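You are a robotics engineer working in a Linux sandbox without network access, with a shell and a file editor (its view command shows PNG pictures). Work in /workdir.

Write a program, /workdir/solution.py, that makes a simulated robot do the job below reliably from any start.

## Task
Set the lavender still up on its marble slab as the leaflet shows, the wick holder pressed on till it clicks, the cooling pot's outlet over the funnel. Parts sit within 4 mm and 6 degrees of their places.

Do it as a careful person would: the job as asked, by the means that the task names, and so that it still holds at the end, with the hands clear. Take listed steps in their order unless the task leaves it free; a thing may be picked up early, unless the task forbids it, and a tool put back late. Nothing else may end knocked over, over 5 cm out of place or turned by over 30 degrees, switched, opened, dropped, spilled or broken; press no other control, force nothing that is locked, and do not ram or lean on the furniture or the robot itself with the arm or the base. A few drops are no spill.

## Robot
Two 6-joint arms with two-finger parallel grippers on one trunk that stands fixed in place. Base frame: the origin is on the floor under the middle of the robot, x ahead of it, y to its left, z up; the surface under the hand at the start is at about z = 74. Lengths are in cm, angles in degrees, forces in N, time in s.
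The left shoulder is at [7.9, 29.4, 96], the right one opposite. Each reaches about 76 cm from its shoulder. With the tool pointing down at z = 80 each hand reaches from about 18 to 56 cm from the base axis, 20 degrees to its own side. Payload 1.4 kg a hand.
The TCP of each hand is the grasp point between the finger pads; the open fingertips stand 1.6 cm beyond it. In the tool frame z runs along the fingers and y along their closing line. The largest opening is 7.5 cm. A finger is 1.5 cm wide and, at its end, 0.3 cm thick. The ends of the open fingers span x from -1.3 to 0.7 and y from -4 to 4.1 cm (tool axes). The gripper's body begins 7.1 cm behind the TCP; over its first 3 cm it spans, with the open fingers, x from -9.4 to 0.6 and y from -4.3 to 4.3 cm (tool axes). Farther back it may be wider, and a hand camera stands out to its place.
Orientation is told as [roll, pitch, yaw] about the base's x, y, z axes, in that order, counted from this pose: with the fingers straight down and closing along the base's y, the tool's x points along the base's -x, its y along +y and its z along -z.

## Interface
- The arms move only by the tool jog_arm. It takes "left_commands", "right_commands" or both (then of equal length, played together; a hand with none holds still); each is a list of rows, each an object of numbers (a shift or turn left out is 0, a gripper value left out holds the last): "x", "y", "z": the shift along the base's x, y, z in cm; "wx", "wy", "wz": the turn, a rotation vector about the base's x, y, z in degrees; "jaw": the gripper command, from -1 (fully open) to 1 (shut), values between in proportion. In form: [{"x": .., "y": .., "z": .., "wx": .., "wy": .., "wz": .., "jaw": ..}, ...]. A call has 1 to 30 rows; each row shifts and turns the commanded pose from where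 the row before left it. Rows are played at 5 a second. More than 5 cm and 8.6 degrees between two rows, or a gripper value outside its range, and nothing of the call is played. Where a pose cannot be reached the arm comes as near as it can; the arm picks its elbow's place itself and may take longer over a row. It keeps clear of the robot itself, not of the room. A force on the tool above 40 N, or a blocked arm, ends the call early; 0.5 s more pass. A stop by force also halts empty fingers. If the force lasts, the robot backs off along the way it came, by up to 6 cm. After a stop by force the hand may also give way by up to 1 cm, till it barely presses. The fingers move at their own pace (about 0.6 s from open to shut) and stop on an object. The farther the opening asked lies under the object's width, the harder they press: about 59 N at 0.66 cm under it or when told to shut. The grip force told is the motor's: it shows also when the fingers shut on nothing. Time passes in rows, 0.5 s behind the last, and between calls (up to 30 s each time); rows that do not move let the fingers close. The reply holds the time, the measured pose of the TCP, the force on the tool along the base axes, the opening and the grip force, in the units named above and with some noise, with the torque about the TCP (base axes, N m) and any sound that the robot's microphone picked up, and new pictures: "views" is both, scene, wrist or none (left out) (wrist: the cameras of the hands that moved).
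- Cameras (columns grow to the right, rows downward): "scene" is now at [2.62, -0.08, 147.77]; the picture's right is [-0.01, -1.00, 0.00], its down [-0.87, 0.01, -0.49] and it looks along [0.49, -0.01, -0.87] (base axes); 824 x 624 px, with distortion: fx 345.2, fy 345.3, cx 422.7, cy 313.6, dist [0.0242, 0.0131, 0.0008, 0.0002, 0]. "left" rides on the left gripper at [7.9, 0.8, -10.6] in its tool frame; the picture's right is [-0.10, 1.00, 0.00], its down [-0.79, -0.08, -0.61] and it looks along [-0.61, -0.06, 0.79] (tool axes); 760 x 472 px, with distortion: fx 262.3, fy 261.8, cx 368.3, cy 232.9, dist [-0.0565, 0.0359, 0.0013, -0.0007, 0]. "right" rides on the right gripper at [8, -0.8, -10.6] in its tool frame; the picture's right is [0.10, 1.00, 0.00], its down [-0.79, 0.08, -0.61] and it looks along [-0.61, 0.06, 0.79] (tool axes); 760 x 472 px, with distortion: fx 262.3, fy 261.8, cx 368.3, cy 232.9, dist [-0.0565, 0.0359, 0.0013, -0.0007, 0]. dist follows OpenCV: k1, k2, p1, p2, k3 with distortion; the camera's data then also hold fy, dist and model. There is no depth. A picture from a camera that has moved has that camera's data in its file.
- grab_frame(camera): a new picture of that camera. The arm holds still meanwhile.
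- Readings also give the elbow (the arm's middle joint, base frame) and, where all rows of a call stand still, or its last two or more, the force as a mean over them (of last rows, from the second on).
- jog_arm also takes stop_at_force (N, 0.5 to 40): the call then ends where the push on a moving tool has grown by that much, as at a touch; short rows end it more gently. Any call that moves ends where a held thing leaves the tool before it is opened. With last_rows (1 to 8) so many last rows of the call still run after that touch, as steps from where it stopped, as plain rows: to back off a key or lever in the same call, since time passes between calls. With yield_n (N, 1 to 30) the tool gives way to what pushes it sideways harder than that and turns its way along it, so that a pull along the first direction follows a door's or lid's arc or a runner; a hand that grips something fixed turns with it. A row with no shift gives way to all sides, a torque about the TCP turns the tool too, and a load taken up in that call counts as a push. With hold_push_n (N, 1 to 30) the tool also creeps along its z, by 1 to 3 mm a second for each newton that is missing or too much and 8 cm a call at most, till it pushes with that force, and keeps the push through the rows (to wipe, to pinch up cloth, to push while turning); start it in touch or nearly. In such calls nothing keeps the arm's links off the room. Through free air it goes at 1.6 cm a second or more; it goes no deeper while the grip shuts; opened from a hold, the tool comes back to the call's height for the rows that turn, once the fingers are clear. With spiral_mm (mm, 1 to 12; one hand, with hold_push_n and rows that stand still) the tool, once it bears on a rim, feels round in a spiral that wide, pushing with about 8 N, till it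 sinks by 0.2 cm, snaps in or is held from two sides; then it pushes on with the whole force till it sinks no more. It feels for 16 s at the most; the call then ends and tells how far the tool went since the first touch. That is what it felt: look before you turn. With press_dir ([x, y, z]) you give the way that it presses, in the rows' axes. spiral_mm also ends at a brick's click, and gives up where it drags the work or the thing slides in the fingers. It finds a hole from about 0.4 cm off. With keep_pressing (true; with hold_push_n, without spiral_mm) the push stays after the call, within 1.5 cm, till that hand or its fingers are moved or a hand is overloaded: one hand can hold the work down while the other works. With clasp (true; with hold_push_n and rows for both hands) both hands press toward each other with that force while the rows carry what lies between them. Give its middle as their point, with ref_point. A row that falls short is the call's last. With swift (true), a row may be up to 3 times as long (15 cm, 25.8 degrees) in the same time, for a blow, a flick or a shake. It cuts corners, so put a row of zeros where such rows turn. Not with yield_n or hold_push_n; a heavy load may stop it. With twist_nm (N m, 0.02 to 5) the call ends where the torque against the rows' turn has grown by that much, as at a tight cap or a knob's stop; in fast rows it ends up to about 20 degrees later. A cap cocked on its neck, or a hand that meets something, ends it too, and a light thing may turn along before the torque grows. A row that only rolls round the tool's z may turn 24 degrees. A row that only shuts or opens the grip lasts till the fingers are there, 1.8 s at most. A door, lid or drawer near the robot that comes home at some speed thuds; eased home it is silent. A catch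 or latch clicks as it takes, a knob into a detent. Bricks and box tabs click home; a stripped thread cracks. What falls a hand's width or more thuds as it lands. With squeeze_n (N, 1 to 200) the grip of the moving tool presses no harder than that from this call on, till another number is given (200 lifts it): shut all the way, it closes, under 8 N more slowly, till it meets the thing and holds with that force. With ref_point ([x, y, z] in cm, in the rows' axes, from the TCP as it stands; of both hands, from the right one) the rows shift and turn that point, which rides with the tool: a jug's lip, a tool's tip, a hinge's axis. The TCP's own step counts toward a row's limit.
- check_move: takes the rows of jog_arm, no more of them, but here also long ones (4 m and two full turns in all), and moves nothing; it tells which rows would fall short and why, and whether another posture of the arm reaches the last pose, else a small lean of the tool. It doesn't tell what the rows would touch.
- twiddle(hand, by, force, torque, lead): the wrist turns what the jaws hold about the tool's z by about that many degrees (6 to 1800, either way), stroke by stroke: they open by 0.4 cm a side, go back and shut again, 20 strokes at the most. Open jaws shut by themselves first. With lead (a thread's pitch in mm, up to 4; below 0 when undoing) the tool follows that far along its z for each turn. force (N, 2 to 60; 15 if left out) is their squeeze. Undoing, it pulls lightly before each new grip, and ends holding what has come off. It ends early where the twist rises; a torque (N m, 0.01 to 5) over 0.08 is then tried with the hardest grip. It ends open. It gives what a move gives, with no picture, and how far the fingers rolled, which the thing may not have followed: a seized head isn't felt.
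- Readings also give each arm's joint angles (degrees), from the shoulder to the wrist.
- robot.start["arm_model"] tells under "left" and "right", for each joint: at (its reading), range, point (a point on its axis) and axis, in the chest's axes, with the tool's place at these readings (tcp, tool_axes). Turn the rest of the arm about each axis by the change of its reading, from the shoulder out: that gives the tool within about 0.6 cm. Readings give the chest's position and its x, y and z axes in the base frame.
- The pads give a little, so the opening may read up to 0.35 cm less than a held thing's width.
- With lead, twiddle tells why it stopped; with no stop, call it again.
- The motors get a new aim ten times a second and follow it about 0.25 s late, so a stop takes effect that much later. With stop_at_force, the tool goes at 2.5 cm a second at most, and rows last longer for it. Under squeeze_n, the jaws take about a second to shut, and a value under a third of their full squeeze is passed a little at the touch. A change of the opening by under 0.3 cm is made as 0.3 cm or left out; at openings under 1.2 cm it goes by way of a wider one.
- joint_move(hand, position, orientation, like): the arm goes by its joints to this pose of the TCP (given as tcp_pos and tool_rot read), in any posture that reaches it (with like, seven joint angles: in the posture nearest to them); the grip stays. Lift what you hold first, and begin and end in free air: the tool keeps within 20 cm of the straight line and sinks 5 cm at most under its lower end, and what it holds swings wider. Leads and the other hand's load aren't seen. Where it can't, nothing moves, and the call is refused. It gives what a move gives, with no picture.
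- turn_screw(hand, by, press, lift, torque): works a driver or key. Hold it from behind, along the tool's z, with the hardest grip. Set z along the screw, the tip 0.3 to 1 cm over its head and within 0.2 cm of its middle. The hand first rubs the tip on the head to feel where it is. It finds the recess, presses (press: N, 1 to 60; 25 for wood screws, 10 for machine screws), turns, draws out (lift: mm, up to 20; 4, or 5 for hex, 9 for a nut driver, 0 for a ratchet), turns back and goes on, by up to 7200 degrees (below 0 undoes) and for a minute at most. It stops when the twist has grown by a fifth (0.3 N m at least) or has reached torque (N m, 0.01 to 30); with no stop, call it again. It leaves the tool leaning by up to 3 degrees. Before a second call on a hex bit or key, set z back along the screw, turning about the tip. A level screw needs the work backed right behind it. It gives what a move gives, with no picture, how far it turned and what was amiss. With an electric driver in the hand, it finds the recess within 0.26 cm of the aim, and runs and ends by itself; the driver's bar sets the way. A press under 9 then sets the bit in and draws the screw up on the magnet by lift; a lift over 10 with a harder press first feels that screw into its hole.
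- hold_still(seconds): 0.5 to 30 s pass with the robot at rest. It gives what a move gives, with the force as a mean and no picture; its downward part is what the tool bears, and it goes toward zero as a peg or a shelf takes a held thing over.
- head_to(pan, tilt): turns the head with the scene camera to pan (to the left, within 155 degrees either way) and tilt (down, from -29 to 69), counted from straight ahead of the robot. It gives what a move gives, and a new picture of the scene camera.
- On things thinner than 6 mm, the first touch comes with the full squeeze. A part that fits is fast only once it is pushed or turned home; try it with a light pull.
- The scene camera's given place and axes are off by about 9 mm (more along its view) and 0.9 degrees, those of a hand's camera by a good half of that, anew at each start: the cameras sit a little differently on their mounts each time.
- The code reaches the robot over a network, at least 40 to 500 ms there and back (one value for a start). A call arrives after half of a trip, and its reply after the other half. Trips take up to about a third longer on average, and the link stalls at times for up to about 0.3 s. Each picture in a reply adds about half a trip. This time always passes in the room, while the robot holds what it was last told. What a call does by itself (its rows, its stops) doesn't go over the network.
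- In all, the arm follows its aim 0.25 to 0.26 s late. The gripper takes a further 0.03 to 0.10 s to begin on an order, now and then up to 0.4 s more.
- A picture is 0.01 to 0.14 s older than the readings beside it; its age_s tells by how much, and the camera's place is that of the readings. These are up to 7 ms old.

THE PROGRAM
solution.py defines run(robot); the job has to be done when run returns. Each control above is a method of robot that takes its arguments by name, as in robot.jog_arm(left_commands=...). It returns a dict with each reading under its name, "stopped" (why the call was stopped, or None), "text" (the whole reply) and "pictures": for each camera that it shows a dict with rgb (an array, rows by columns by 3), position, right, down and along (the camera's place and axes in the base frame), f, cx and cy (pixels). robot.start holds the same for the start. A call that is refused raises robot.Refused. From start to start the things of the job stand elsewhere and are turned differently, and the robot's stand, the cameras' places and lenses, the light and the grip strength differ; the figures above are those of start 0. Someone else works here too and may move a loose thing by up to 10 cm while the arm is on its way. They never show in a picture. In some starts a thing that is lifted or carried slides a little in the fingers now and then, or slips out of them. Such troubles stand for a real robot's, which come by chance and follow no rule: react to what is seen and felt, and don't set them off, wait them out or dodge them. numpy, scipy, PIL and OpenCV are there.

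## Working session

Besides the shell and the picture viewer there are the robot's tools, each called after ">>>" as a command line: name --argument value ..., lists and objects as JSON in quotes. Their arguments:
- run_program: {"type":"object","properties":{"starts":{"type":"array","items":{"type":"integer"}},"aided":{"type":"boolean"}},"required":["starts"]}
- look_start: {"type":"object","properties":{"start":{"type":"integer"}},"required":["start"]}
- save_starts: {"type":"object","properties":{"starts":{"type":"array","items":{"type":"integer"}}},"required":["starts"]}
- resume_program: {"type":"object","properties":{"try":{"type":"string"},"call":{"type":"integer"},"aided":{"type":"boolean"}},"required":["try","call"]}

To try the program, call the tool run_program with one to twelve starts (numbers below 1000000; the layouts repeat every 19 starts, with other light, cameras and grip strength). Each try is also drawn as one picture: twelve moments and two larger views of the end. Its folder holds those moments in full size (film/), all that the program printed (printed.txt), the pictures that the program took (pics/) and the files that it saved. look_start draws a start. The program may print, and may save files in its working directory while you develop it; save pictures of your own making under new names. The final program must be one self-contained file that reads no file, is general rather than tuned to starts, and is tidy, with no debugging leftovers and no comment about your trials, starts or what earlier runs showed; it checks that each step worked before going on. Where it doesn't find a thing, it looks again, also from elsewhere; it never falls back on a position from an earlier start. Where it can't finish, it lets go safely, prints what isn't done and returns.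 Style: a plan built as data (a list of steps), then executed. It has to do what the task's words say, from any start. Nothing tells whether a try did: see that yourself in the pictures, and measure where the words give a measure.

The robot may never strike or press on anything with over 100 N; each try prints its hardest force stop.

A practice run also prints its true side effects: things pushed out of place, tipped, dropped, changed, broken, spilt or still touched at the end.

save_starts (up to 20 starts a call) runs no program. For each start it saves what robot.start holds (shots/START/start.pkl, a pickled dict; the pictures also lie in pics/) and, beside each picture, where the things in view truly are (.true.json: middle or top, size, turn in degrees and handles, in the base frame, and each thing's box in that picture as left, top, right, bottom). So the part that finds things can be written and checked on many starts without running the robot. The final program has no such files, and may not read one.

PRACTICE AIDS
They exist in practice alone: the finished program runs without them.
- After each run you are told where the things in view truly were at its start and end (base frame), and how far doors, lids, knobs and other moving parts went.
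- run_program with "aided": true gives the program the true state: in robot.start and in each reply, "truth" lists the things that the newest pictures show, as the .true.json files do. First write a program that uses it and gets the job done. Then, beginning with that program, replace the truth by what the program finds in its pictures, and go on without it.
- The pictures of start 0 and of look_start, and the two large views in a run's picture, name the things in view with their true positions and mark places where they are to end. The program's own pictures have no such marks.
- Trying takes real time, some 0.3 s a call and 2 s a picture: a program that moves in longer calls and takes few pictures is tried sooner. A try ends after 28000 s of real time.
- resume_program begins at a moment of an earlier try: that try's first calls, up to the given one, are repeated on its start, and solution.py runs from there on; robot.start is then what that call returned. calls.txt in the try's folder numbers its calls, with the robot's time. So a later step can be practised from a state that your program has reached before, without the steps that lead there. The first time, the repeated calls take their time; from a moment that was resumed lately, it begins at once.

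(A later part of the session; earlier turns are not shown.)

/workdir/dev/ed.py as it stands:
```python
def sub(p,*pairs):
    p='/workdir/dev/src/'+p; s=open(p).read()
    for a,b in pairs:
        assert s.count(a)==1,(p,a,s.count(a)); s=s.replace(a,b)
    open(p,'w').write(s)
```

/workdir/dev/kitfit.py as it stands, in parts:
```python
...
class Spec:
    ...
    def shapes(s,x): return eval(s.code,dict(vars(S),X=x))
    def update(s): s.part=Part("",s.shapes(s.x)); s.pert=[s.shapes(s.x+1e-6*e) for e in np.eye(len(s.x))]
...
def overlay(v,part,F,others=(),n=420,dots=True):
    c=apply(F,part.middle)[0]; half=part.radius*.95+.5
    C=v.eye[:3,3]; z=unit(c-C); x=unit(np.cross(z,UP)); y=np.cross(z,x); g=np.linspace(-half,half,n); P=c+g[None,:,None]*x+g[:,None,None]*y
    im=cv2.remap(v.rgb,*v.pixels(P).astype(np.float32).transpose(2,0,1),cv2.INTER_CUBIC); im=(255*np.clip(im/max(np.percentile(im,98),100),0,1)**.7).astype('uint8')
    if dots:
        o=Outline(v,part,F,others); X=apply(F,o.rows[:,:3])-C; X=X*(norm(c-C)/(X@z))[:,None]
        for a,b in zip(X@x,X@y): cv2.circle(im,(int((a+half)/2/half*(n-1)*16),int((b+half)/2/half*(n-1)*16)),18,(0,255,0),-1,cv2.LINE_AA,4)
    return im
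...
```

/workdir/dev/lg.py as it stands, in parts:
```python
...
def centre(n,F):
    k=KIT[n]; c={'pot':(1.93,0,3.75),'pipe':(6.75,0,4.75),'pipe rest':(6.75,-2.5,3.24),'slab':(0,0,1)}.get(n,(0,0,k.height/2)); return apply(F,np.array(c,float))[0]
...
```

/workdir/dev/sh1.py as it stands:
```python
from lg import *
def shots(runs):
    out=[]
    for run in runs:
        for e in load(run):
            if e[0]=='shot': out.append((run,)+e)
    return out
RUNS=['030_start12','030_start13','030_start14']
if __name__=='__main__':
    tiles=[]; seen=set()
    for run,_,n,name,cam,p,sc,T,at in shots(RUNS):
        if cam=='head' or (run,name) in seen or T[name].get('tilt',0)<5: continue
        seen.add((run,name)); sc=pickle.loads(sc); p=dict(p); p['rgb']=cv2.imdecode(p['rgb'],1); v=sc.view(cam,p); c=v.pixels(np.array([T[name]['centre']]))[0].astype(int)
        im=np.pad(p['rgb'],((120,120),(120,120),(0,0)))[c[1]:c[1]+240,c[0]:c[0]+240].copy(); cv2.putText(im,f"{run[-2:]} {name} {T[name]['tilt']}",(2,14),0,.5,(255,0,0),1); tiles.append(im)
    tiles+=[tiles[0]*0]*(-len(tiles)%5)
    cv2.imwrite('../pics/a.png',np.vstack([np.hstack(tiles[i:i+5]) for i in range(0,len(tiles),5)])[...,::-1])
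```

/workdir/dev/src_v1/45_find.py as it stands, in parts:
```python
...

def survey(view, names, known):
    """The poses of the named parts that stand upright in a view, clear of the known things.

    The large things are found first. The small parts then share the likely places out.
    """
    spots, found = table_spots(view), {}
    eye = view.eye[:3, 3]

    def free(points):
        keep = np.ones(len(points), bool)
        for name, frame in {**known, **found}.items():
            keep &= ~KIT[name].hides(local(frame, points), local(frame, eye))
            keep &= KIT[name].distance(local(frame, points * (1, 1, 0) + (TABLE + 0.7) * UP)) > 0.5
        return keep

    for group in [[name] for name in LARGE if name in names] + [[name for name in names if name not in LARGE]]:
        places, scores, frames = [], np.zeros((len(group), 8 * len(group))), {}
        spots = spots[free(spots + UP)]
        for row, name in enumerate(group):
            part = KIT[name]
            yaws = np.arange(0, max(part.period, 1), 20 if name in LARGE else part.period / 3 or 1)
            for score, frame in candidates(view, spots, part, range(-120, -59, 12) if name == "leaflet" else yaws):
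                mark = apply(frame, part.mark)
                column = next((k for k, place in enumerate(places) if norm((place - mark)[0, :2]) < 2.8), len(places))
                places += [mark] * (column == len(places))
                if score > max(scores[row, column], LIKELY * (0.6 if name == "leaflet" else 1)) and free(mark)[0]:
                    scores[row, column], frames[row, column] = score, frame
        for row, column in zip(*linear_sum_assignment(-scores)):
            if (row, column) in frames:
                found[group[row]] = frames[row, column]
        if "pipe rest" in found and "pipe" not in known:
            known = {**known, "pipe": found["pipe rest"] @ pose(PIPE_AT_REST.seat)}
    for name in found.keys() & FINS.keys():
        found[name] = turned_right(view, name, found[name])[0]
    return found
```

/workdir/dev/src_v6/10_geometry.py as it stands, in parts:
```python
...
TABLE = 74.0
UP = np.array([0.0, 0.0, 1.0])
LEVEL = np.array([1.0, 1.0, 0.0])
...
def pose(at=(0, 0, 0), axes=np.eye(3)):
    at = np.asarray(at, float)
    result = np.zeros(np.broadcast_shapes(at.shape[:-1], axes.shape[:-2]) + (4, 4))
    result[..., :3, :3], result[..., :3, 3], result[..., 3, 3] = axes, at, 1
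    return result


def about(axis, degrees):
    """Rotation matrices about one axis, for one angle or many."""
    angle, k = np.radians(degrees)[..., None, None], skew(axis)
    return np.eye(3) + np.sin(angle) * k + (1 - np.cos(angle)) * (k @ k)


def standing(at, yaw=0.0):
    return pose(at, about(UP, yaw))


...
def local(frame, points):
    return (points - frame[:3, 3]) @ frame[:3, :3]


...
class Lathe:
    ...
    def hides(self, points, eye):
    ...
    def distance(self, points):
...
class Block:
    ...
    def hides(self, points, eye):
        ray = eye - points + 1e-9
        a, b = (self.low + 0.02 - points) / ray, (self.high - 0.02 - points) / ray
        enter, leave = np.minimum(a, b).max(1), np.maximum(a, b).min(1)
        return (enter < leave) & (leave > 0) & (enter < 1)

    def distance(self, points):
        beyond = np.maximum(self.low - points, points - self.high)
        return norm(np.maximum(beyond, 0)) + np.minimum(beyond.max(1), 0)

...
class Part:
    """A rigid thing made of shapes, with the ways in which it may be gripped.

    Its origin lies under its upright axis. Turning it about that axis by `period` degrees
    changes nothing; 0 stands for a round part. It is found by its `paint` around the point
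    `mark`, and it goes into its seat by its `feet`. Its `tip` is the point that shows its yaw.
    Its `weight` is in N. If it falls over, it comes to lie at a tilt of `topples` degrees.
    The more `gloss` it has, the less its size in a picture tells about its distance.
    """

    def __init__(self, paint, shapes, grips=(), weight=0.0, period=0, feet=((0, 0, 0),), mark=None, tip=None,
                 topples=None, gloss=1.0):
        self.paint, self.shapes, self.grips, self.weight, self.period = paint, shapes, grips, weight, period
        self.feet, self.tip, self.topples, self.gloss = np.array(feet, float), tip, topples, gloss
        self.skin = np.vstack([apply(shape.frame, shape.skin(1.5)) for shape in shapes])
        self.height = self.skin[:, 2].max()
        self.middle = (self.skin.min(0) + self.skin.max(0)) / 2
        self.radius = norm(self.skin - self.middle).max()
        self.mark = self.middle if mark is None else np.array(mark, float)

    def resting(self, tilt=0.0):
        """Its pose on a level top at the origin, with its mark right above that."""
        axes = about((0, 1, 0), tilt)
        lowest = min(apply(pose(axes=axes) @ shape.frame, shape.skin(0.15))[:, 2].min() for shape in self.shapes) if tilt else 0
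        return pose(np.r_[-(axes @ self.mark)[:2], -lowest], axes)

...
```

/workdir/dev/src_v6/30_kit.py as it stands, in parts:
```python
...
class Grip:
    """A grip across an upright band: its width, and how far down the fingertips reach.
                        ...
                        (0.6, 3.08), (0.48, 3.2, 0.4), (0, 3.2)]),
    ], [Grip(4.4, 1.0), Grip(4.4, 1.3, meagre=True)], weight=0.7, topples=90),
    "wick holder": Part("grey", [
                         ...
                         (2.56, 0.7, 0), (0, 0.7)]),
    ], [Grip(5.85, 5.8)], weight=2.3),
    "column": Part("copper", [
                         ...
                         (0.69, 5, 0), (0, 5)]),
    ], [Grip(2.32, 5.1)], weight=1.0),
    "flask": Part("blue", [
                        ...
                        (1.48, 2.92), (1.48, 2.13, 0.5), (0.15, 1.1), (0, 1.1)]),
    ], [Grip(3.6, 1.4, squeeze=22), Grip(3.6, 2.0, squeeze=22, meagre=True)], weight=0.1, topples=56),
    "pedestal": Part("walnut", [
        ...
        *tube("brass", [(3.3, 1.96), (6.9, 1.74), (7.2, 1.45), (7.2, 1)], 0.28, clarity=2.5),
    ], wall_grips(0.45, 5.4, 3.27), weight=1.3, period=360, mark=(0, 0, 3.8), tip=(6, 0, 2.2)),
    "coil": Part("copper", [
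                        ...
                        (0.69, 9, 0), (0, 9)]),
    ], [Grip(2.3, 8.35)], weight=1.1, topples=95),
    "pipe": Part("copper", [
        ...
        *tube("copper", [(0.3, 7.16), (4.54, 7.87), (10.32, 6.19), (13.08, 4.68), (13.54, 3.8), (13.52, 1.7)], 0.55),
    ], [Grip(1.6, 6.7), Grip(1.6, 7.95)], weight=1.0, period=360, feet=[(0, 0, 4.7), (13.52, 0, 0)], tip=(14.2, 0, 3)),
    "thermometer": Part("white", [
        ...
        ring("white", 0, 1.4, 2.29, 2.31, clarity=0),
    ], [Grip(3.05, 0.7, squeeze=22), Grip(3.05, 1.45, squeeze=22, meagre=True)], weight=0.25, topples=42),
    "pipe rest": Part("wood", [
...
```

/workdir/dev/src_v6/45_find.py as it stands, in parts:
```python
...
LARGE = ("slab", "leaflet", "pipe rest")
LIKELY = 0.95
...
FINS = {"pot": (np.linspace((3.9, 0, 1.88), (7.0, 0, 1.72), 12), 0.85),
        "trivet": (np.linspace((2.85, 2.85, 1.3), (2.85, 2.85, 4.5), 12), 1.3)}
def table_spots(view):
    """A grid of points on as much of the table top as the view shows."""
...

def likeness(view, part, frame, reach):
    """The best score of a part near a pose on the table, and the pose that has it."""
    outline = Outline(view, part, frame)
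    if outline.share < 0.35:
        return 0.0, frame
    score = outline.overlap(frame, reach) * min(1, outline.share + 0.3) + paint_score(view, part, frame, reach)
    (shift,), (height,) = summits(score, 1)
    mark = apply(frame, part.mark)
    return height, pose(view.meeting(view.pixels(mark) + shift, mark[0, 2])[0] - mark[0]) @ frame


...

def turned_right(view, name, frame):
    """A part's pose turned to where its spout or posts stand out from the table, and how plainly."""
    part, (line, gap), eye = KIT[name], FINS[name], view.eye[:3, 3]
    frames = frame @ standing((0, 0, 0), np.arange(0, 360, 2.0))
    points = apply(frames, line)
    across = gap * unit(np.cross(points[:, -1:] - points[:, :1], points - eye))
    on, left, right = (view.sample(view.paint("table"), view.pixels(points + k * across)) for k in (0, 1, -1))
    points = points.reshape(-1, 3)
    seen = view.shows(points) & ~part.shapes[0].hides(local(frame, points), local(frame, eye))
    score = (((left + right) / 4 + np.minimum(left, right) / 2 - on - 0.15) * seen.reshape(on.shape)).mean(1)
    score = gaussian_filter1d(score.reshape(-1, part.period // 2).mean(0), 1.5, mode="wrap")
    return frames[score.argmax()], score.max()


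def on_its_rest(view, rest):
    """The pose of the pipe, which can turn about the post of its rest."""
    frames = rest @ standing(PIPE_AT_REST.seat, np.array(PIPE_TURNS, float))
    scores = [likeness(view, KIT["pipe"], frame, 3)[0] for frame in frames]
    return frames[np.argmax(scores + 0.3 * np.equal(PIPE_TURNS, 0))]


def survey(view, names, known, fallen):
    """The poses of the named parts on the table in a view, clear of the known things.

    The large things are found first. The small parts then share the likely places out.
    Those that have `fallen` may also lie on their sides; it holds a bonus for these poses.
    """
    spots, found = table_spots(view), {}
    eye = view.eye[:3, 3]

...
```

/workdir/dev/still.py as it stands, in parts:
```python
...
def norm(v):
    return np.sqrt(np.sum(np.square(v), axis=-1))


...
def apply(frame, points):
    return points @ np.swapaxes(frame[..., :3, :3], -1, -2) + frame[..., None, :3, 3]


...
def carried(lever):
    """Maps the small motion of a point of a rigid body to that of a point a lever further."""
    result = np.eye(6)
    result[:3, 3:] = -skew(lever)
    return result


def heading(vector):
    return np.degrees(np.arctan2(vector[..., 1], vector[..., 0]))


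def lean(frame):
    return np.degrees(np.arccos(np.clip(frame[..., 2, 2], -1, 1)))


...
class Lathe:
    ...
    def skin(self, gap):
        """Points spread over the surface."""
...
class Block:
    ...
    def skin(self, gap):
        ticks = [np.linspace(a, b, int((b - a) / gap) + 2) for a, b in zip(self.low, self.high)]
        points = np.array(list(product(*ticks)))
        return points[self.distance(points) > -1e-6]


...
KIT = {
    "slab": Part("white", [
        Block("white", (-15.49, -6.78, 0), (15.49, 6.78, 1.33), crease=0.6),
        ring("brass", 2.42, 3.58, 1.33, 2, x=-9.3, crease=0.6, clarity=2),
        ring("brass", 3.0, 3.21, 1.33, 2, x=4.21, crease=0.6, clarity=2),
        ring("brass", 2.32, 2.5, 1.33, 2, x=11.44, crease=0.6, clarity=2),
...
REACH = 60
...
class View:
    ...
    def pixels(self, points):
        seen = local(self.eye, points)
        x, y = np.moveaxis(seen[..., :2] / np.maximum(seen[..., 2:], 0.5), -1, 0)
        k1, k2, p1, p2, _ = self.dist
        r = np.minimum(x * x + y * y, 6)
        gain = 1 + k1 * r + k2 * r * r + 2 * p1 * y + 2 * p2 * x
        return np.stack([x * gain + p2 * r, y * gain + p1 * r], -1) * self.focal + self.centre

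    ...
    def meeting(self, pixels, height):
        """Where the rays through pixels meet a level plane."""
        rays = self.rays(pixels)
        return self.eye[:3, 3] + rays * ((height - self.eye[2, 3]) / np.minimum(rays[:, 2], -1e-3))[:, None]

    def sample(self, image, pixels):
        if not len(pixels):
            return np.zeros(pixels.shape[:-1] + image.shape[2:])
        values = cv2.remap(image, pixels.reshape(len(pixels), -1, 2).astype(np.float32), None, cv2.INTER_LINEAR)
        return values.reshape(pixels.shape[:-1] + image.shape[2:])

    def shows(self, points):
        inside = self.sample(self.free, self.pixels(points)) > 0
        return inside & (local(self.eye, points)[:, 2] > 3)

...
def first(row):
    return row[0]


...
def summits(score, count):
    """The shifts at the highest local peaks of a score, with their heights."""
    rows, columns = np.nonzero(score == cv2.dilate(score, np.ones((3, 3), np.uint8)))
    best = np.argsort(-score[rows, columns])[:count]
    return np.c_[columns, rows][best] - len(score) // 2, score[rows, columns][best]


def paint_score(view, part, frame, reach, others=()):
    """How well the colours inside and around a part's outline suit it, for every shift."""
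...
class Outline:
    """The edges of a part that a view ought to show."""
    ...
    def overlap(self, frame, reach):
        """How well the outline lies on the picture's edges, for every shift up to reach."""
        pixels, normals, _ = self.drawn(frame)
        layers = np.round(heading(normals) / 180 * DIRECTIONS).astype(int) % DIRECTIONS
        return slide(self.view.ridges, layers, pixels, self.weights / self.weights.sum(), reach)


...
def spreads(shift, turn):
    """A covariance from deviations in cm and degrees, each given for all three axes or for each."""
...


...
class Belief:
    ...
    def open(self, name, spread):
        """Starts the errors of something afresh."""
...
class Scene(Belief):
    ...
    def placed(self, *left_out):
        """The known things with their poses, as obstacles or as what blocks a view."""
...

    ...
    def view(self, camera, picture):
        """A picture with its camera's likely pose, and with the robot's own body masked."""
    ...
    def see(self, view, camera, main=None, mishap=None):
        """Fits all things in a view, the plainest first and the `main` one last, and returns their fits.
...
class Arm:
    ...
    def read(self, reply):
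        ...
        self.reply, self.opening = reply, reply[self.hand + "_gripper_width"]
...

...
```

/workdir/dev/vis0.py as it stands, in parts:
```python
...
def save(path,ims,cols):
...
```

View /workdir/pics/a.png

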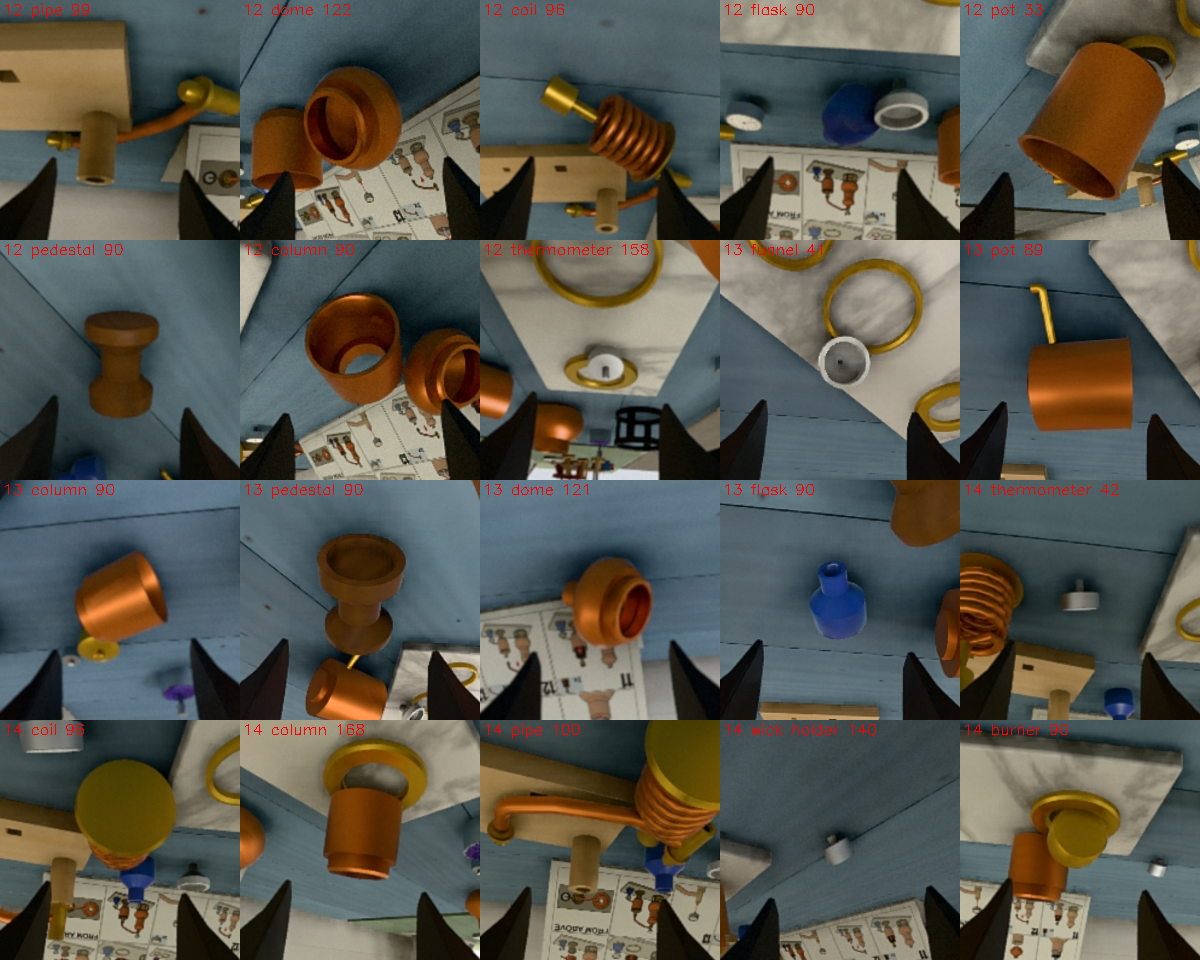

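```bash
cd /workdir/dev; export OMP_NUM_THREADS=1 OPENBLAS_NUM_THREADS=1; cat ed.py; sed -n 1,60p kitfit.py; python - <<'E'
from kitfit import *
from scipy.optimize import minimize
# pipe and pot: rest poses from three contacts
for n in('pipe','pot'):
    p=KIT[n]; P=np.vstack([apply(s.frame,s.skin(.1)) for s in p.shapes]); com={'pipe':(6,0,6),'pot':(.1,0,3.2)}[n]
    from scipy.spatial import ConvexHull
    H=ConvexHull(P); eq=H.equations; A=[np.linalg.norm(np.cross(*(P[s[1:]]-P[s[0]])))/2 for s in H.simplices]
    for i in np.argsort(A)[::-1][:6]:
        d=eq[i,:3]; print(n,round(A[i],1),'tilt',round(np.degrees(np.arccos(-d[2])),1),'heading',round(heading(d),1))
E
```

```text
def sub(p,*pairs):
    p='/workdir/dev/src/'+p; s=open(p).read()
    for a,b in pairs:
        assert s.count(a)==1,(p,a,s.count(a)); s=s.replace(a,b)
    open(p,'w').write(s)
import os,re,sys,pickle,numpy as np,cv2
import still as S
from still import *
from lay import NAMES
from vis0 import save
np.set_printoptions(precision=2,suppress=True,linewidth=170)
TOK=re.compile(r'\b([rza])(\d+\.\d+)')
class Spec:
    def __init__(s,name,text):
        s.name=name; s.text=text; s.keys=list(dict.fromkeys(m.group(0) for m in TOK.finditer(text))); s.x0=np.array([float(k[1:]) for k in s.keys]); s.x=s.x0.copy()
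        s.code=compile(TOK.sub(lambda m:f'X[{s.keys.index(m.group(0))}]',text),'k','eval'); s.update()
    def shapes(s,x): return eval(s.code,dict(vars(S),X=x))
    def update(s): s.part=Part("",s.shapes(s.x)); s.pert=[s.shapes(s.x+1e-6*e) for e in np.eye(len(s.x))]
    def out(s): return s.name+': '+TOK.sub(lambda m:m.group(1)+'%.3f'%s.x[s.keys.index(m.group(0))],s.text)
def load(path): return {l.split(':')[0]:Spec(l.split(':')[0],l.split(':',1)[1].strip()) for l in open(path) if l.strip()}
def truth_frame(n,t):
    c=np.array(t['centre']); yaw=t['yaw']; z=t['foot_top_z'][0]
    if n=='pot': c=c-1.93*about(UP,yaw)[:,0]
    if n=='pipe': c=c-6.75*about(UP,yaw)[:,0]
    if n=='pipe rest': c=c-6.75*about(UP,yaw)[:,0]+2.5*about(UP,yaw)[:,1]
    return standing((c[0],c[1],z if n=='pipe' else 74.0),yaw)
def raw(shapes,eye,gap):
    return np.vstack([apply(s.frame,s.edges(local(s.frame,eye),gap)[:,:3]) for s in shapes])
def overlay(v,part,F,others=(),n=420,dots=True):
    c=apply(F,part.middle)[0]; half=part.radius*.95+.5
    C=v.eye[:3,3]; z=unit(c-C); x=unit(np.cross(z,UP)); y=np.cross(z,x); g=np.linspace(-half,half,n); P=c+g[None,:,None]*x+g[:,None,None]*y
    im=cv2.remap(v.rgb,*v.pixels(P).astype(np.float32).transpose(2,0,1),cv2.INTER_CUBIC); im=(255*np.clip(im/max(np.percentile(im,98),100),0,1)**.7).astype('uint8')
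    if dots:
        o=Outline(v,part,F,others); X=apply(F,o.rows[:,:3])-C; X=X*(norm(c-C)/(X@z))[:,None]
        for a,b in zip(X@x,X@y): cv2.circle(im,(int((a+half)/2/half*(n-1)*16),int((b+half)/2/half*(n-1)*16)),18,(0,255,0),-1,cv2.LINE_AA,4)
    return im
def views():
    V=[]
    for tagw,f in ((0.6,'v9.pkl'),(7.5,'v5.pkl')):
        for s,h,pic,Tc,T,tag in pickle.load(open(f,'rb')): V.append((s,h,pic,Tc,{NAMES[k]:truth_frame(NAMES[k],t) for k,t in T.items() if k in NAMES},NAMES.get(tag,tag),tagw))
    return V
def make(e,eye=None):
    v=View(e[2]); v.eye=e[3] if eye is None else eye; v.mask_fingers(v.eye@np.linalg.inv(MOUNTS[e[1]]),e[6]); v.free=cv2.erode(v.free,np.ones((5,5),np.uint8)); return v
pipe 21.9 tilt 94.6 heading -88.4
pipe 21.8 tilt 94.6 heading 88.4
pipe 18.8 tilt 98.7 heading -86.0
pipe 18.7 tilt 98.7 heading 86.1
pipe 7.9 tilt 65.6 heading 99.1
pipe 7.8 tilt 65.6 heading -99.1
pot 22.1 tilt 89.2 heading -64.1
pot 22.1 tilt 89.2 heading 64.1
pot 4.9 tilt 21.5 heading 54.8
pot 4.9 tilt 21.5 heading -54.8
pot 0.9 tilt 90.2 heading -63.1
pot 0.6 tilt 105.7 heading -46.6
```

```bash
cd /workdir/dev; export OMP_NUM_THREADS=1 OPENBLAS_NUM_THREADS=1; python - <<'E'
from ed import sub
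sub('10_geometry.py',
('''    Its `weight` is in N. If it falls over, it comes to lie at a tilt of `topples` degrees.
''','''    Its `weight` is in N. On its side it `lies` at a tilt, spun either way about its own axis.
'''),
("                 topples=None, gloss=1.0):","                 lies=(90, 0), gloss=1.0):"),
("self.feet, self.tip, self.topples, self.gloss = np.array(feet, float), tip, topples, gloss\n",
 "self.feet, self.tip, self.gloss = np.array(feet, float), tip, gloss\n        self.lying = sorted({(lies[0], side * lies[1]) for side in (1, -1)})\n"),
('''    def resting(self, tilt=0.0):
        """Its pose on a level top at the origin, with its mark right above that."""
        axes = about((0, 1, 0), tilt)
''','''    @cache
    def resting(self, tilt=0, spin=0):
        """Its pose on a level top at the origin, with its mark right above that."""
        axes = about((0, 1, 0), tilt) @ about(UP, spin)
'''))
s=open('src/30_kit.py').read()
s=s.replace(', topples=90','').replace('topples=56','lies=(56, 0)').replace('topples=95','lies=(96, 0)').replace('topples=42','lies=(42, 0)')
s=s.replace('[Grip(2.32, 5.1)], weight=1.0)','[Grip(2.32, 5.1)], weight=1.0, lies=(121, 0))').replace('[Grip(5.85, 5.8)], weight=2.3)','[Grip(5.85, 5.8)], weight=2.3, lies=(115, 0))')
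s=s.replace('tip=(6, 0, 2.2))','tip=(6, 0, 2.2), lies=(89, 64))').replace('tip=(14.2, 0, 3))','tip=(14.2, 0, 3),\n        lies=(98, 86), mark=(6.75, 0, 7.2))')
open('src/30_kit.py','w').write(s)
s=open('src/45_find.py').read()
a=s.index('def likeness'); b=s.index('def turned_right'); c=s.index('def survey')
s=s[:a]+'''def likeness(view, part, frame, reach, others=()):
    """The best score of a part near a pose on the table, and the pose that has it."""
    outline = Outline(view, part, frame, others)
    if outline.share < 0.35:
        return 0.0, frame
    score = outline.overlap(frame, reach) * min(1, outline.share + 0.3) + paint_score(view, part, frame, reach, others)
    (shift,), (height,) = summits(score, 1)
    mark = apply(frame, part.mark)
    return height, pose(view.meeting(view.pixels(mark) + shift, mark[0, 2])[0] - mark[0]) @ frame


def open_spots(view, spots, things):
    """Which of the spots are neither taken up nor hidden by things."""
    keep = np.ones(len(spots), bool)
    for part, frame in things:
        keep &= ~part.hides(local(frame, spots + UP), local(frame, view.eye[:3, 3]))
        keep &= part.distance(local(frame, spots + 0.9 * UP)) > 0.2
    return keep


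def candidates(view, spots, part, rest, yaws, paint, others=()):
    """Likely poses of a part that rests in a given way where a paint shows, with their scores."""
    if not len(spots):
        return []
    spacing = np.clip(0.55 * part.radius, 2, 10)
    scale = view.focal[0] / np.median(norm(spots - view.eye[:3, 3]))
    paint = cv2.GaussianBlur(paint, (0, 0), 0.25 * min(part.radius, 15) * scale + 0.5)
    amounts = view.sample(paint, view.pixels(spots + apply(rest, part.mark)))
    seeds = []
    while amounts.max() > 0.2 and len(seeds) < 30:
        seeds.append(spots[amounts.argmax()])
        amounts[norm(spots - seeds[-1]) < 1.5 * spacing] = 0

    def best(frame, turns, reach):
        mark = apply(frame, part.mark)[0]
        turned = standing(mark, np.array(turns, float)) @ pose(-mark) @ frame
        return max((likeness(view, part, each, reach, others) for each in turned), key=first)

    reach = min(int(0.9 * spacing * scale), REACH)
    found = sorted((best(pose(seed) @ rest, yaws, reach) for seed in seeds), key=first)[-8:]
    if len(yaws) > 1:
        found = [best(frame, (-8, -4, 0, 4, 8), reach // 2 + 1) for _, frame in found]
    return [best(frame, (-4, -2, 0, 2, 4) if len(yaws) > 1 else (0,), reach // 2 + 1) for _, frame in found]


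def yaws_to_try(name):
    if name == "leaflet":
        return range(-120, -59, 12)
    period = KIT[name].period
    return range(0, period or 1, 20 if name in LARGE else period // 3 or 1)


'''+s[b:c]+'''def survey(view, names, known):
    """The poses of the named parts that stand on the table in a view, clear of the known things.

    The large things are found first. The small parts then share the likely places out.
    """
    spots, found = table_spots(view), {}

    def share_out(group):
        places, scores, frames = [], np.zeros((len(group), 8 * len(group))), {}
        things = [(KIT[name], frame) for name, frame in {**known, **found}.items()]
        free = spots[open_spots(view, spots, things)]
        for row, name in enumerate(group):
            part = KIT[name]
            for score, frame in candidates(view, free, part, part.resting(), yaws_to_try(name), view.paint(part.paint)):
                spot = apply(frame, part.mark) * LEVEL + TABLE * UP
                column = next((k for k, at in enumerate(places) if norm(at - spot) < 2.8), len(places))
                places += [spot] * (column == len(places))
                if score > max(LIKELY * (0.6 if name == "leaflet" else 1), scores[row, column]) and open_spots(view, spot, things):
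                    scores[row, column], frames[row, column] = score, frame
        found.update({group[row]: frames[row, column] for row, column in zip(*linear_sum_assignment(-scores))
                      if (row, column) in frames})

    for name in LARGE:
        if name in names:
            share_out([name])
    if "pipe" in names and "pipe rest" in {**known, **found}:
        found["pipe"] = on_its_rest(view, {**known, **found}["pipe rest"])
    share_out([name for name in names if name not in (*LARGE, "pipe")])
    for name in found.keys() & FINS.keys():
        found[name] = turned_right(view, name, found[name])[0]
    return found
'''
open('src/45_find.py','w').write(s)
E
./build.sh; cat > sh2.py <<'E'
"""general pose search on the drop pictures"""
from sh1 import *
import time
from multiprocessing import Pool
TILTS=(30,60,90,120,150,180)
def tops(spots,sc):
    for name in('slab','pipe rest'):
        if name in sc.things:
            top=KIT[name].shapes[0]; spots=spots+np.outer(top.distance(local(sc.frame(name),spots+.5*UP))<0,top.high[2]*UP)
    return spots
def rummage(view,name,spots,others,coarse):
    part=KIT[name]; spots=spots[view.shows(spots)]; spots=spots[open_spots(view,spots,others)]
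    rests=[(0,0)]+part.lying+[(t,part.lying[0][1]) for t in TILTS if abs(t-part.lying[0][0])>12 and name!='pipe' and not coarse]
    paint=np.maximum(view.paint(part.paint),.5*(view.free-view.paint('table'))); found=[]
    for t,s in rests:
        yaws=range(0,360,12 if name=='pipe' else 45 if coarse else 24) if t%180 else yaws_to_try(name)
        found+=candidates(view,spots,part,part.resting(t,s),yaws,paint,others if OCC else ())
    return sorted(found,key=first,reverse=True)
OCC=int(os.environ.get('OCC',0))
def prep(e):
    run,_,n,name,cam,p,sc,T,at=e; sc=pickle.loads(sc); p=dict(p); p['rgb']=cv2.imdecode(p['rgb'],1); v=sc.view(cam,p)
    if cam!='head': sc.see(v,cam)
    return sc,v
def head(e):
    run,_,n,name,cam,p,sc,T,at=e; t0=time.time(); sc,v=prep(e); c=np.array(T[name]['centre'])
    F=rummage(v,name,tops(table_spots(v),sc),sc.placed(),True); P=[]
    for s,f in F:
        m=apply(f,KIT[name].middle)[0]
        known=any(norm(m[:2]-np.array(t['centre'][:2]))<4 for k,t in T.items() if k!=name and k in KIT and k not in LARGE and (k not in sc.things or sc.frame(k)[0,3]>150))
        if all(norm(m-q)>5 for _,q in P) and (not known or norm((m-c)[:2])<3): P.append((s,m))
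    return f'{run[-2:]} {name:12} tilt {T[name]["tilt"]:3} z {c[2]} '+' '.join(f'{s:.2f}'+('*' if norm((m-c)[:2])<4.5 else '') for s,m in P[:6])+f' | {time.time()-t0:.0f}s'
if __name__=='__main__':
    E=[e for e in shots(RUNS) if e[4]=='head' and e[3] in e[7] and e[7][e[3]]['centre'][2]>74]
    with Pool(2) as p:
        for r in p.imap(head,E): print(r,flush=True)
E
time python sh2.py
```

```text
12 sieve        tilt   0 z 77.0 1.30* 0.34 0.33 0.31 0.31 0.31 | 2s
12 burner       tilt   0 z 75.6 1.50* 0.81 0.70 0.68 0.67 0.64 | 1s
12 pipe         tilt  99 z 75.0 0.85* 0.79 0.77 0.69 0.61 0.60 | 13s
12 dome         tilt 122 z 76.7 1.43* 1.33 1.06 0.92 | 1s
12 trivet       tilt   0 z 76.9 1.15* 0.32 0.26 0.26 0.25 0.23 | 2s
12 coil         tilt  96 z 76.5 1.07* 0.93 0.88 0.78 0.73 | 2s
12 flask        tilt  90 z 76.1 1.24* 0.44 0.43 0.40 0.29 | 2s
12 boiler       tilt   0 z 77.7 1.42* 0.98 0.86 0.74 | 2s
12 pot          tilt  33 z 79.2 1.15 1.09* 0.97 0.85 | 5s
12 pedestal     tilt  90 z 76.8 1.35* 0.92 0.79 | 1s
12 column       tilt  90 z 76.9 1.20* | 2s
12 thermometer  tilt 158 z 77.0 1.14 1.05 1.00 0.95 0.88 0.87 | 1s
13 funnel       tilt  41 z 76.8 1.33 1.11 0.91 0.84 0.84* 0.80 | 1s
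13 pot          tilt  89 z 76.6 1.50* 1.12 1.02 0.90 0.82 0.70 | 5s
13 coil         tilt   0 z 79.2 1.39* 0.91 0.84 0.77 0.66 0.60 | 2s
13 burner       tilt   0 z 75.6 1.48* 0.86 0.76 0.67 0.53 0.43 | 1s
13 column       tilt  90 z 76.9 1.33 1.19* 1.19 1.15 | 1s
13 wick holder  tilt   0 z 74.9 1.41* 1.04 0.95 0.95 0.94 0.67 | 2s
13 pedestal     tilt  90 z 76.8 1.28* 0.86 0.84 0.67 | 1s
13 boiler       tilt   0 z 77.7 1.44* | 2s
13 dome         tilt 121 z 76.7 1.40* 1.12 | 1s
13 flask        tilt  90 z 76.1 1.31* 0.38 0.34 0.31 | 2s
13 trivet       tilt   0 z 76.9 1.22* 0.36 | 3s
14 thermometer  tilt  42 z 75.0 1.25 1.19 1.00 0.97 0.96 0.95 | 1s
14 coil         tilt  96 z 76.5 0.99* 0.85 0.85 0.76 0.74 0.41 | 2s
14 sieve        tilt   0 z 77.0 1.29* 0.32 0.32 0.30 0.29 | 1s
14 column       tilt 168 z 78.8 1.29* 1.19 0.81 | 1s
14 dome         tilt   0 z 77.3 1.45* 0.82 0.62 | 1s
14 pipe         tilt 100 z 77.2 0.90* 0.69 0.66 0.65 0.65 0.64 | 14s
14 pot          tilt   0 z 77.7 1.42* 0.85 0.81 0.70 | 5s
14 flask        tilt   0 z 76.5 1.31* 0.44 0.42 0.37 0.29 0.28 | 2s
14 wick holder  tilt 140 z 74.9 0.96 0.96 0.94 0.92 0.61 | 2s
14 burner       tilt  90 z 77.6 1.21 1.02* 0.93 | 2s
14 trivet       tilt   0 z 76.9 1.23* 0.27 0.26 0.23 | 3s
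real	0m46.543s
user	1m29.822s
sys	0m1.146s
```

```bash
cd /workdir/dev; export OMP_NUM_THREADS=1 OPENBLAS_NUM_THREADS=1; cat > sh3.py <<'E'
from sh2 import *
LOOSE=spreads((.4,.4,.4),8)
def close(e):
    run,_,n,name,cam,p,sc,T,at=e; t0=time.time(); sc,v=prep(e); c=np.array(T[name]['centre']); part=KIT[name]
    r=np.random.default_rng(n); at=c+r.normal(0,1.2,3); g=np.arange(-7,7.1,.7); spots=np.array([(at[0]+x,at[1]+y,74) for x in g for y in g if np.hypot(x,y)<6])
    oth=sc.placed(); F=rummage(v,name,tops(spots,sc),oth,False); t1=time.time(); R=[]; picked=[]
    for s,f in F:
        if len(picked)>=int(os.environ.get('N',6)): break
        if any(norm(apply(f,part.middle)-apply(q,part.middle))[0]<1.2 and f[:3,2]@q[:3,2]>.96 for q in picked): continue
        picked.append(f); lever=carried(f[:3,3]-apply(f,part.middle)[0])
        x=fit(v,part,f,lever@LOOSE@lever.T,oth)
        if x: R.append((x.quality+.4*paint_score(v,part,x.frame,2,oth).max(),s,x))
    R.sort(key=lambda r:-r[0])
    if not R: return f'{run[-2:]} {name} nothing',None
    b=R[0][2]; err=centre(name,b.frame)-c; tilt=T[name]['tilt']
    alt=next((r for r in R if r[2].frame[:3,2]@b.frame[:3,2]<.9),None)
    im=overlay(v,part,b.frame,oth,200); cv2.putText(im,f'{run[-2:]} {name[:6]} {tilt}/{lean(b.frame):.0f} {R[0][0]:.2f}',(2,14),0,.45,(255,255,0),1)
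    return f'{run[-2:]} {name:12} tilt {tilt:3}/{lean(b.frame):3.0f} pres {R[0][0]:.2f} q {b.quality:.2f} like {R[0][1]:.2f}/{F[0][0]:.2f} err {err} alt '+(f'{alt[0]:.2f}@{lean(alt[2].frame):.0f}' if alt else '-')+f' | {t1-t0:.0f}+{time.time()-t1:.0f}s'+(' <<<' if abs(tilt-lean(b.frame))>8 or norm(err[:2])>2.5 else ''),(im if tilt>5 else None)
if __name__=='__main__':
    E=[e for e in shots(RUNS) if e[4]!='head']; ims=[]
    with Pool(2) as p:
        for r,im in p.imap(close,E):
            if '<<<' in r or 'nothing' in r or not os.environ.get('Q'): print(r,flush=True)
            ims+=[im]*(im is not None)
    save('../pics/a.png',ims,8)
E
time OCC=1 python sh3.py
```

```text
12 sieve        tilt   0/  1 pres 1.03 q 0.67 like 1.34/1.34 err [-0.57  0.41  0.06] alt 0.81@174 | 9+0s
12 sieve        tilt   0/  0 pres 1.03 q 0.69 like 1.27/1.27 err [-0.68  0.43  0.16] alt 0.90@178 | 5+1s
12 burner       tilt   0/  0 pres 1.00 q 0.63 like 1.36/1.36 err [-0.6   0.49 -0.08] alt 0.81@94 | 5+0s
12 burner       tilt   0/  1 pres 0.95 q 0.61 like 1.29/1.29 err [-0.64  0.5  -0.03] alt 0.92@178 | 5+0s
12 pipe         tilt  99/ 99 pres 0.72 q 0.48 like 0.95/0.95 err [ 0.03  0.56 -0.09] alt 0.34@103 | 5+1s
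12 pipe         tilt  99/ 99 pres 0.85 q 0.55 like 1.15/1.15 err [ 0.33  0.71 -0.04] alt 0.47@97 | 2+0s
12 dome         tilt 122/122 pres 0.85 q 0.56 like 1.25/1.25 err [-0.3   0.71  0.07] alt 0.76@117 | 20+1s
12 dome         tilt 122/122 pres 0.83 q 0.50 like 1.28/1.28 err [ 0.12  0.61 -0.24] alt 0.73@121 | 20+1s
12 trivet       tilt   0/180 pres 0.97 q 0.61 like 1.33/1.33 err [-0.53  0.33  0.03] alt 0.95@0 | 18+2s <<<
12 trivet       tilt   0/179 pres 0.79 q 0.44 like 1.27/1.27 err [-0.63  0.28  0.29] alt 0.75@1 | 20+1s <<<
12 coil         tilt  96/ 98 pres 0.85 q 0.57 like 1.21/1.21 err [ 0.34  0.34 -0.2 ] alt 0.42@161 | 8+1s
12 coil         tilt  96/ 97 pres 0.84 q 0.56 like 1.15/1.15 err [ 0.11  0.31 -0.14] alt 0.56@32 | 8+1s
12 flask        tilt  90/117 pres 0.70 q 0.39 like 1.11/1.14 err [-1.64  0.9   0.04] alt 0.68@120 | 19+1s <<<
12 flask        tilt  90/ 91 pres 0.85 q 0.54 like 1.22/1.22 err [-0.05  0.44 -0.1 ] alt 0.58@125 | 14+1s
12 boiler       tilt   0/104 pres 0.48 q 0.20 like 0.93/0.93 err [-1.29  1.66  0.35] alt 0.47@119 | 9+1s <<<
12 boiler       tilt   0/  0 pres 0.91 q 0.57 like 0.77/0.77 err [-0.4   0.37 -0.01] alt 0.47@67 | 9+1s
12 pot          tilt  33/ 56 pres 0.74 q 0.47 like 0.98/1.03 err [ 1.71 -0.29 -0.08] alt 0.74@33 | 16+1s <<<
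12 pot          tilt  33/ 33 pres 0.98 q 0.63 like 1.25/1.25 err [-1.7   2.32  0.26] alt 0.66@146 | 14+1s <<<
12 pedestal     tilt  90/ 91 pres 0.98 q 0.63 like 1.41/1.41 err [ 0.1  0.4 -0.2] alt 0.55@60 | 9+1s
12 pedestal     tilt  90/ 91 pres 0.95 q 0.61 like 1.34/1.34 err [ 0.13  0.37 -0.3 ] alt 0.52@63 | 9+1s
12 column       tilt  90/ 89 pres 0.98 q 0.63 like 1.33/1.33 err [-0.35  0.52 -0.02] alt 0.86@91 | 19+1s
12 column       tilt  90/ 89 pres 0.91 q 0.63 like 1.23/1.23 err [-0.29  0.45 -0.07] alt 0.60@147 | 20+1s
12 thermometer  tilt 158/159 pres 0.82 q 0.56 like 1.07/1.08 err [-4.75  6.76 -0.26] alt 0.68@63 | 16+0s <<<
12 thermometer  tilt 158/147 pres 0.78 q 0.46 like 1.06/1.14 err [ 0.91 -6.84  0.15] alt 0.76@116 | 16+0s <<<
13 funnel       tilt  41/ 53 pres 1.02 q 0.78 like 0.92/1.03 err [-0.53 -2.8  -1.87] alt 0.48@27 | 26+1s <<<
13 funnel       tilt  41/ 97 pres 0.61 q 0.34 like 0.94/0.95 err [-3.21 -1.01  0.37] alt 0.59@156 | 31+1s <<<
13 pot          tilt  89/ 89 pres 1.11 q 0.72 like 1.57/1.57 err [3.48 0.64 0.09] alt 0.71@34 | 18+1s <<<
13 pot          tilt  89/ 89 pres 0.95 q 0.59 like 1.41/1.41 err [3.47 0.64 0.02] alt 0.88@91 | 15+1s <<<
13 coil         tilt   0/  0 pres 0.93 q 0.59 like 1.36/1.36 err [-0.25 -0.24  0.15] alt 0.64@102 | 9+1s
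13 coil         tilt   0/  0 pres 1.04 q 0.69 like 1.40/1.40 err [-0.13 -0.23  0.06] alt 0.61@85 | 9+1s
13 burner       tilt   0/  0 pres 0.98 q 0.60 like 1.49/1.49 err [ 0.26 -0.49 -0.22] alt 0.72@175 | 14+1s
13 burner       tilt   0/  2 pres 0.92 q 0.55 like 1.35/1.35 err [ 0.08 -0.3  -0.19] alt 0.81@176 | 10+1s
13 column       tilt  90/ 90 pres 0.80 q 0.42 like 1.44/1.44 err [ 0.13 -0.13 -0.09] alt 0.74@89 | 23+1s
13 column       tilt  90/ 91 pres 0.78 q 0.39 like 1.44/1.44 err [ 0.18 -0.14  0.02] alt 0.73@64 | 20+1s
13 wick holder  tilt   0/ 97 pres 0.64 q 0.40 like 0.80/0.80 err [-6.03 -5.91  0.14] alt 0.44@30 | 3+0s <<<
13 wick holder  tilt   0/  2 pres 0.96 q 0.59 like 1.44/1.44 err [-0.15 -0.05  0.18] alt 0.91@88 | 20+0s
13 pedestal     tilt  90/ 82 pres 0.70 q 0.35 like 1.20/1.20 err [-0.1  -0.22 -0.27] alt 0.66@149 | 10+1s <<<
13 pedestal     tilt  90/ 90 pres 0.76 q 0.42 like 1.20/1.20 err [ 0.22  0.15 -0.08] alt 0.59@118 | 20+1s
13 boiler       tilt   0/  1 pres 0.85 q 0.46 like 1.50/1.50 err [-0.01 -0.23 -0.02] alt 0.49@108 | 21+1s
13 boiler       tilt   0/  0 pres 0.97 q 0.60 like 1.46/1.46 err [ 0.05 -0.23  0.02] alt 0.50@114 | 18+1s
13 dome         tilt 121/120 pres 0.88 q 0.52 like 1.35/1.35 err [ 0.6  -0.17 -0.34] alt 0.75@132 | 23+1s
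13 dome         tilt 121/123 pres 0.89 q 0.52 like 1.32/1.32 err [-0.12 -0.17 -0.02] alt 0.76@121 | 24+1s
13 flask        tilt  90/ 89 pres 0.91 q 0.57 like 1.07/1.34 err [-0.38 -0.3   0.23] alt 0.67@155 | 14+1s
13 flask        tilt  90/ 91 pres 0.96 q 0.67 like 1.06/1.34 err [1.98 0.1  0.2 ] alt 0.85@89 | 14+1s
13 trivet       tilt   0/180 pres 0.81 q 0.47 like 1.28/1.28 err [ 0.  -0.1  0.1] alt 0.77@0 | 20+2s <<<
13 trivet       tilt   0/180 pres 0.81 q 0.47 like 1.30/1.30 err [-0.12 -0.24  0.02] alt 0.79@0 | 18+2s <<<
14 thermometer  tilt  42/ 40 pres 0.99 q 0.64 like 1.32/1.32 err [-0.67 -0.22  0.02] alt 0.89@140 | 12+0s
14 thermometer  tilt  42/ 43 pres 1.02 q 0.62 like 1.54/1.54 err [-0.63 -0.28 -0.13] alt 0.95@84 | 10+0s
14 coil         tilt  96/ 97 pres 0.72 q 0.61 like 0.69/0.69 err [-0.33 -0.12 -0.17] alt 0.41@58 | 16+1s
14 coil         tilt  96/ 96 pres 0.82 q 0.60 like 1.00/1.00 err [-0.5  -0.32 -0.06] alt 0.58@145 | 15+1s
14 sieve        tilt   0/  2 pres 0.80 q 0.40 like 1.38/1.38 err [ 0.24  0.24 -0.15] alt 0.72@128 | 11+1s
14 sieve        tilt   0/  2 pres 0.97 q 0.59 like 1.36/1.36 err [-0.03 -0.24 -0.02] alt 0.78@178 | 11+1s
14 column       tilt 168/167 pres 1.01 q 0.65 like 1.20/1.20 err [-0.08 -0.35 -0.04] alt 0.77@91 | 20+1s
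14 column       tilt 168/167 pres 0.97 q 0.62 like 1.10/1.17 err [-0.12 -0.4   0.01] alt 0.64@9 | 25+1s
14 dome         tilt   0/  1 pres 0.92 q 0.54 like 1.47/1.47 err [ 0.84 -0.18  0.11] alt 0.68@116 | 20+1s
14 dome         tilt   0/  1 pres 1.04 q 0.66 like 1.51/1.51 err [ 0.76 -0.2  -0.03] alt 0.63@117 | 17+1s
14 pipe         tilt 100/  5 pres 0.49 q 0.27 like 0.75/0.76 err [-7.2   3.53  1.87] alt 0.46@104 | 7+1s <<<
14 pipe         tilt 100/109 pres 0.61 q 0.31 like 0.79/0.88 err [-6.08  5.19 -2.02] alt 0.53@103 | 8+1s <<<
14 pot          tilt   0/  0 pres 1.05 q 0.67 like 1.41/1.41 err [ 1.63 -2.21 -0.02] alt 0.83@178 | 14+1s <<<
14 pot          tilt   0/  0 pres 0.97 q 0.63 like 1.11/1.11 err [ 1.57 -1.71  0.13] alt 0.61@173 | 10+1s
14 flask        tilt   0/  2 pres 0.89 q 0.54 like 1.25/1.25 err [-0.33 -0.87 -0.11] alt 0.69@33 | 21+0s
14 flask        tilt   0/  1 pres 0.79 q 0.51 like 1.12/1.12 err [-0.37 -1.11 -0.16] alt 0.64@127 | 23+0s
14 wick holder  tilt 140/ 85 pres 0.88 q 0.54 like 1.06/1.11 err [ -3.76 -11.82   0.12] alt 0.70@125 | 6+0s <<<
14 wick holder  tilt 140/118 pres 0.81 q 0.46 like 1.30/1.30 err [-4.62 -5.77  0.14] alt 0.81@150 | 5+0s <<<
14 burner       tilt  90/ 93 pres 0.92 q 0.69 like 1.03/1.03 err [ 0.09 -0.5  -0.1 ] alt 0.79@120 | 14+0s
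14 burner       tilt  90/ 92 pres 0.80 q 0.51 like 1.22/1.22 err [-0.95 -0.39  0.03] alt 0.67@12 | 13+0s
14 trivet       tilt   0/180 pres 0.92 q 0.66 like 1.16/1.16 err [ 0.51 -0.07 -0.  ] alt 0.90@0 | 10+1s <<<
14 trivet       tilt   0/180 pres 0.96 q 0.60 like 1.34/1.35 err [ 0.53 -0.25 -0.09] alt 0.95@0 | 10+1s <<<
real	8m37.229s
user	16m43.153s
sys	0m1.781s
```

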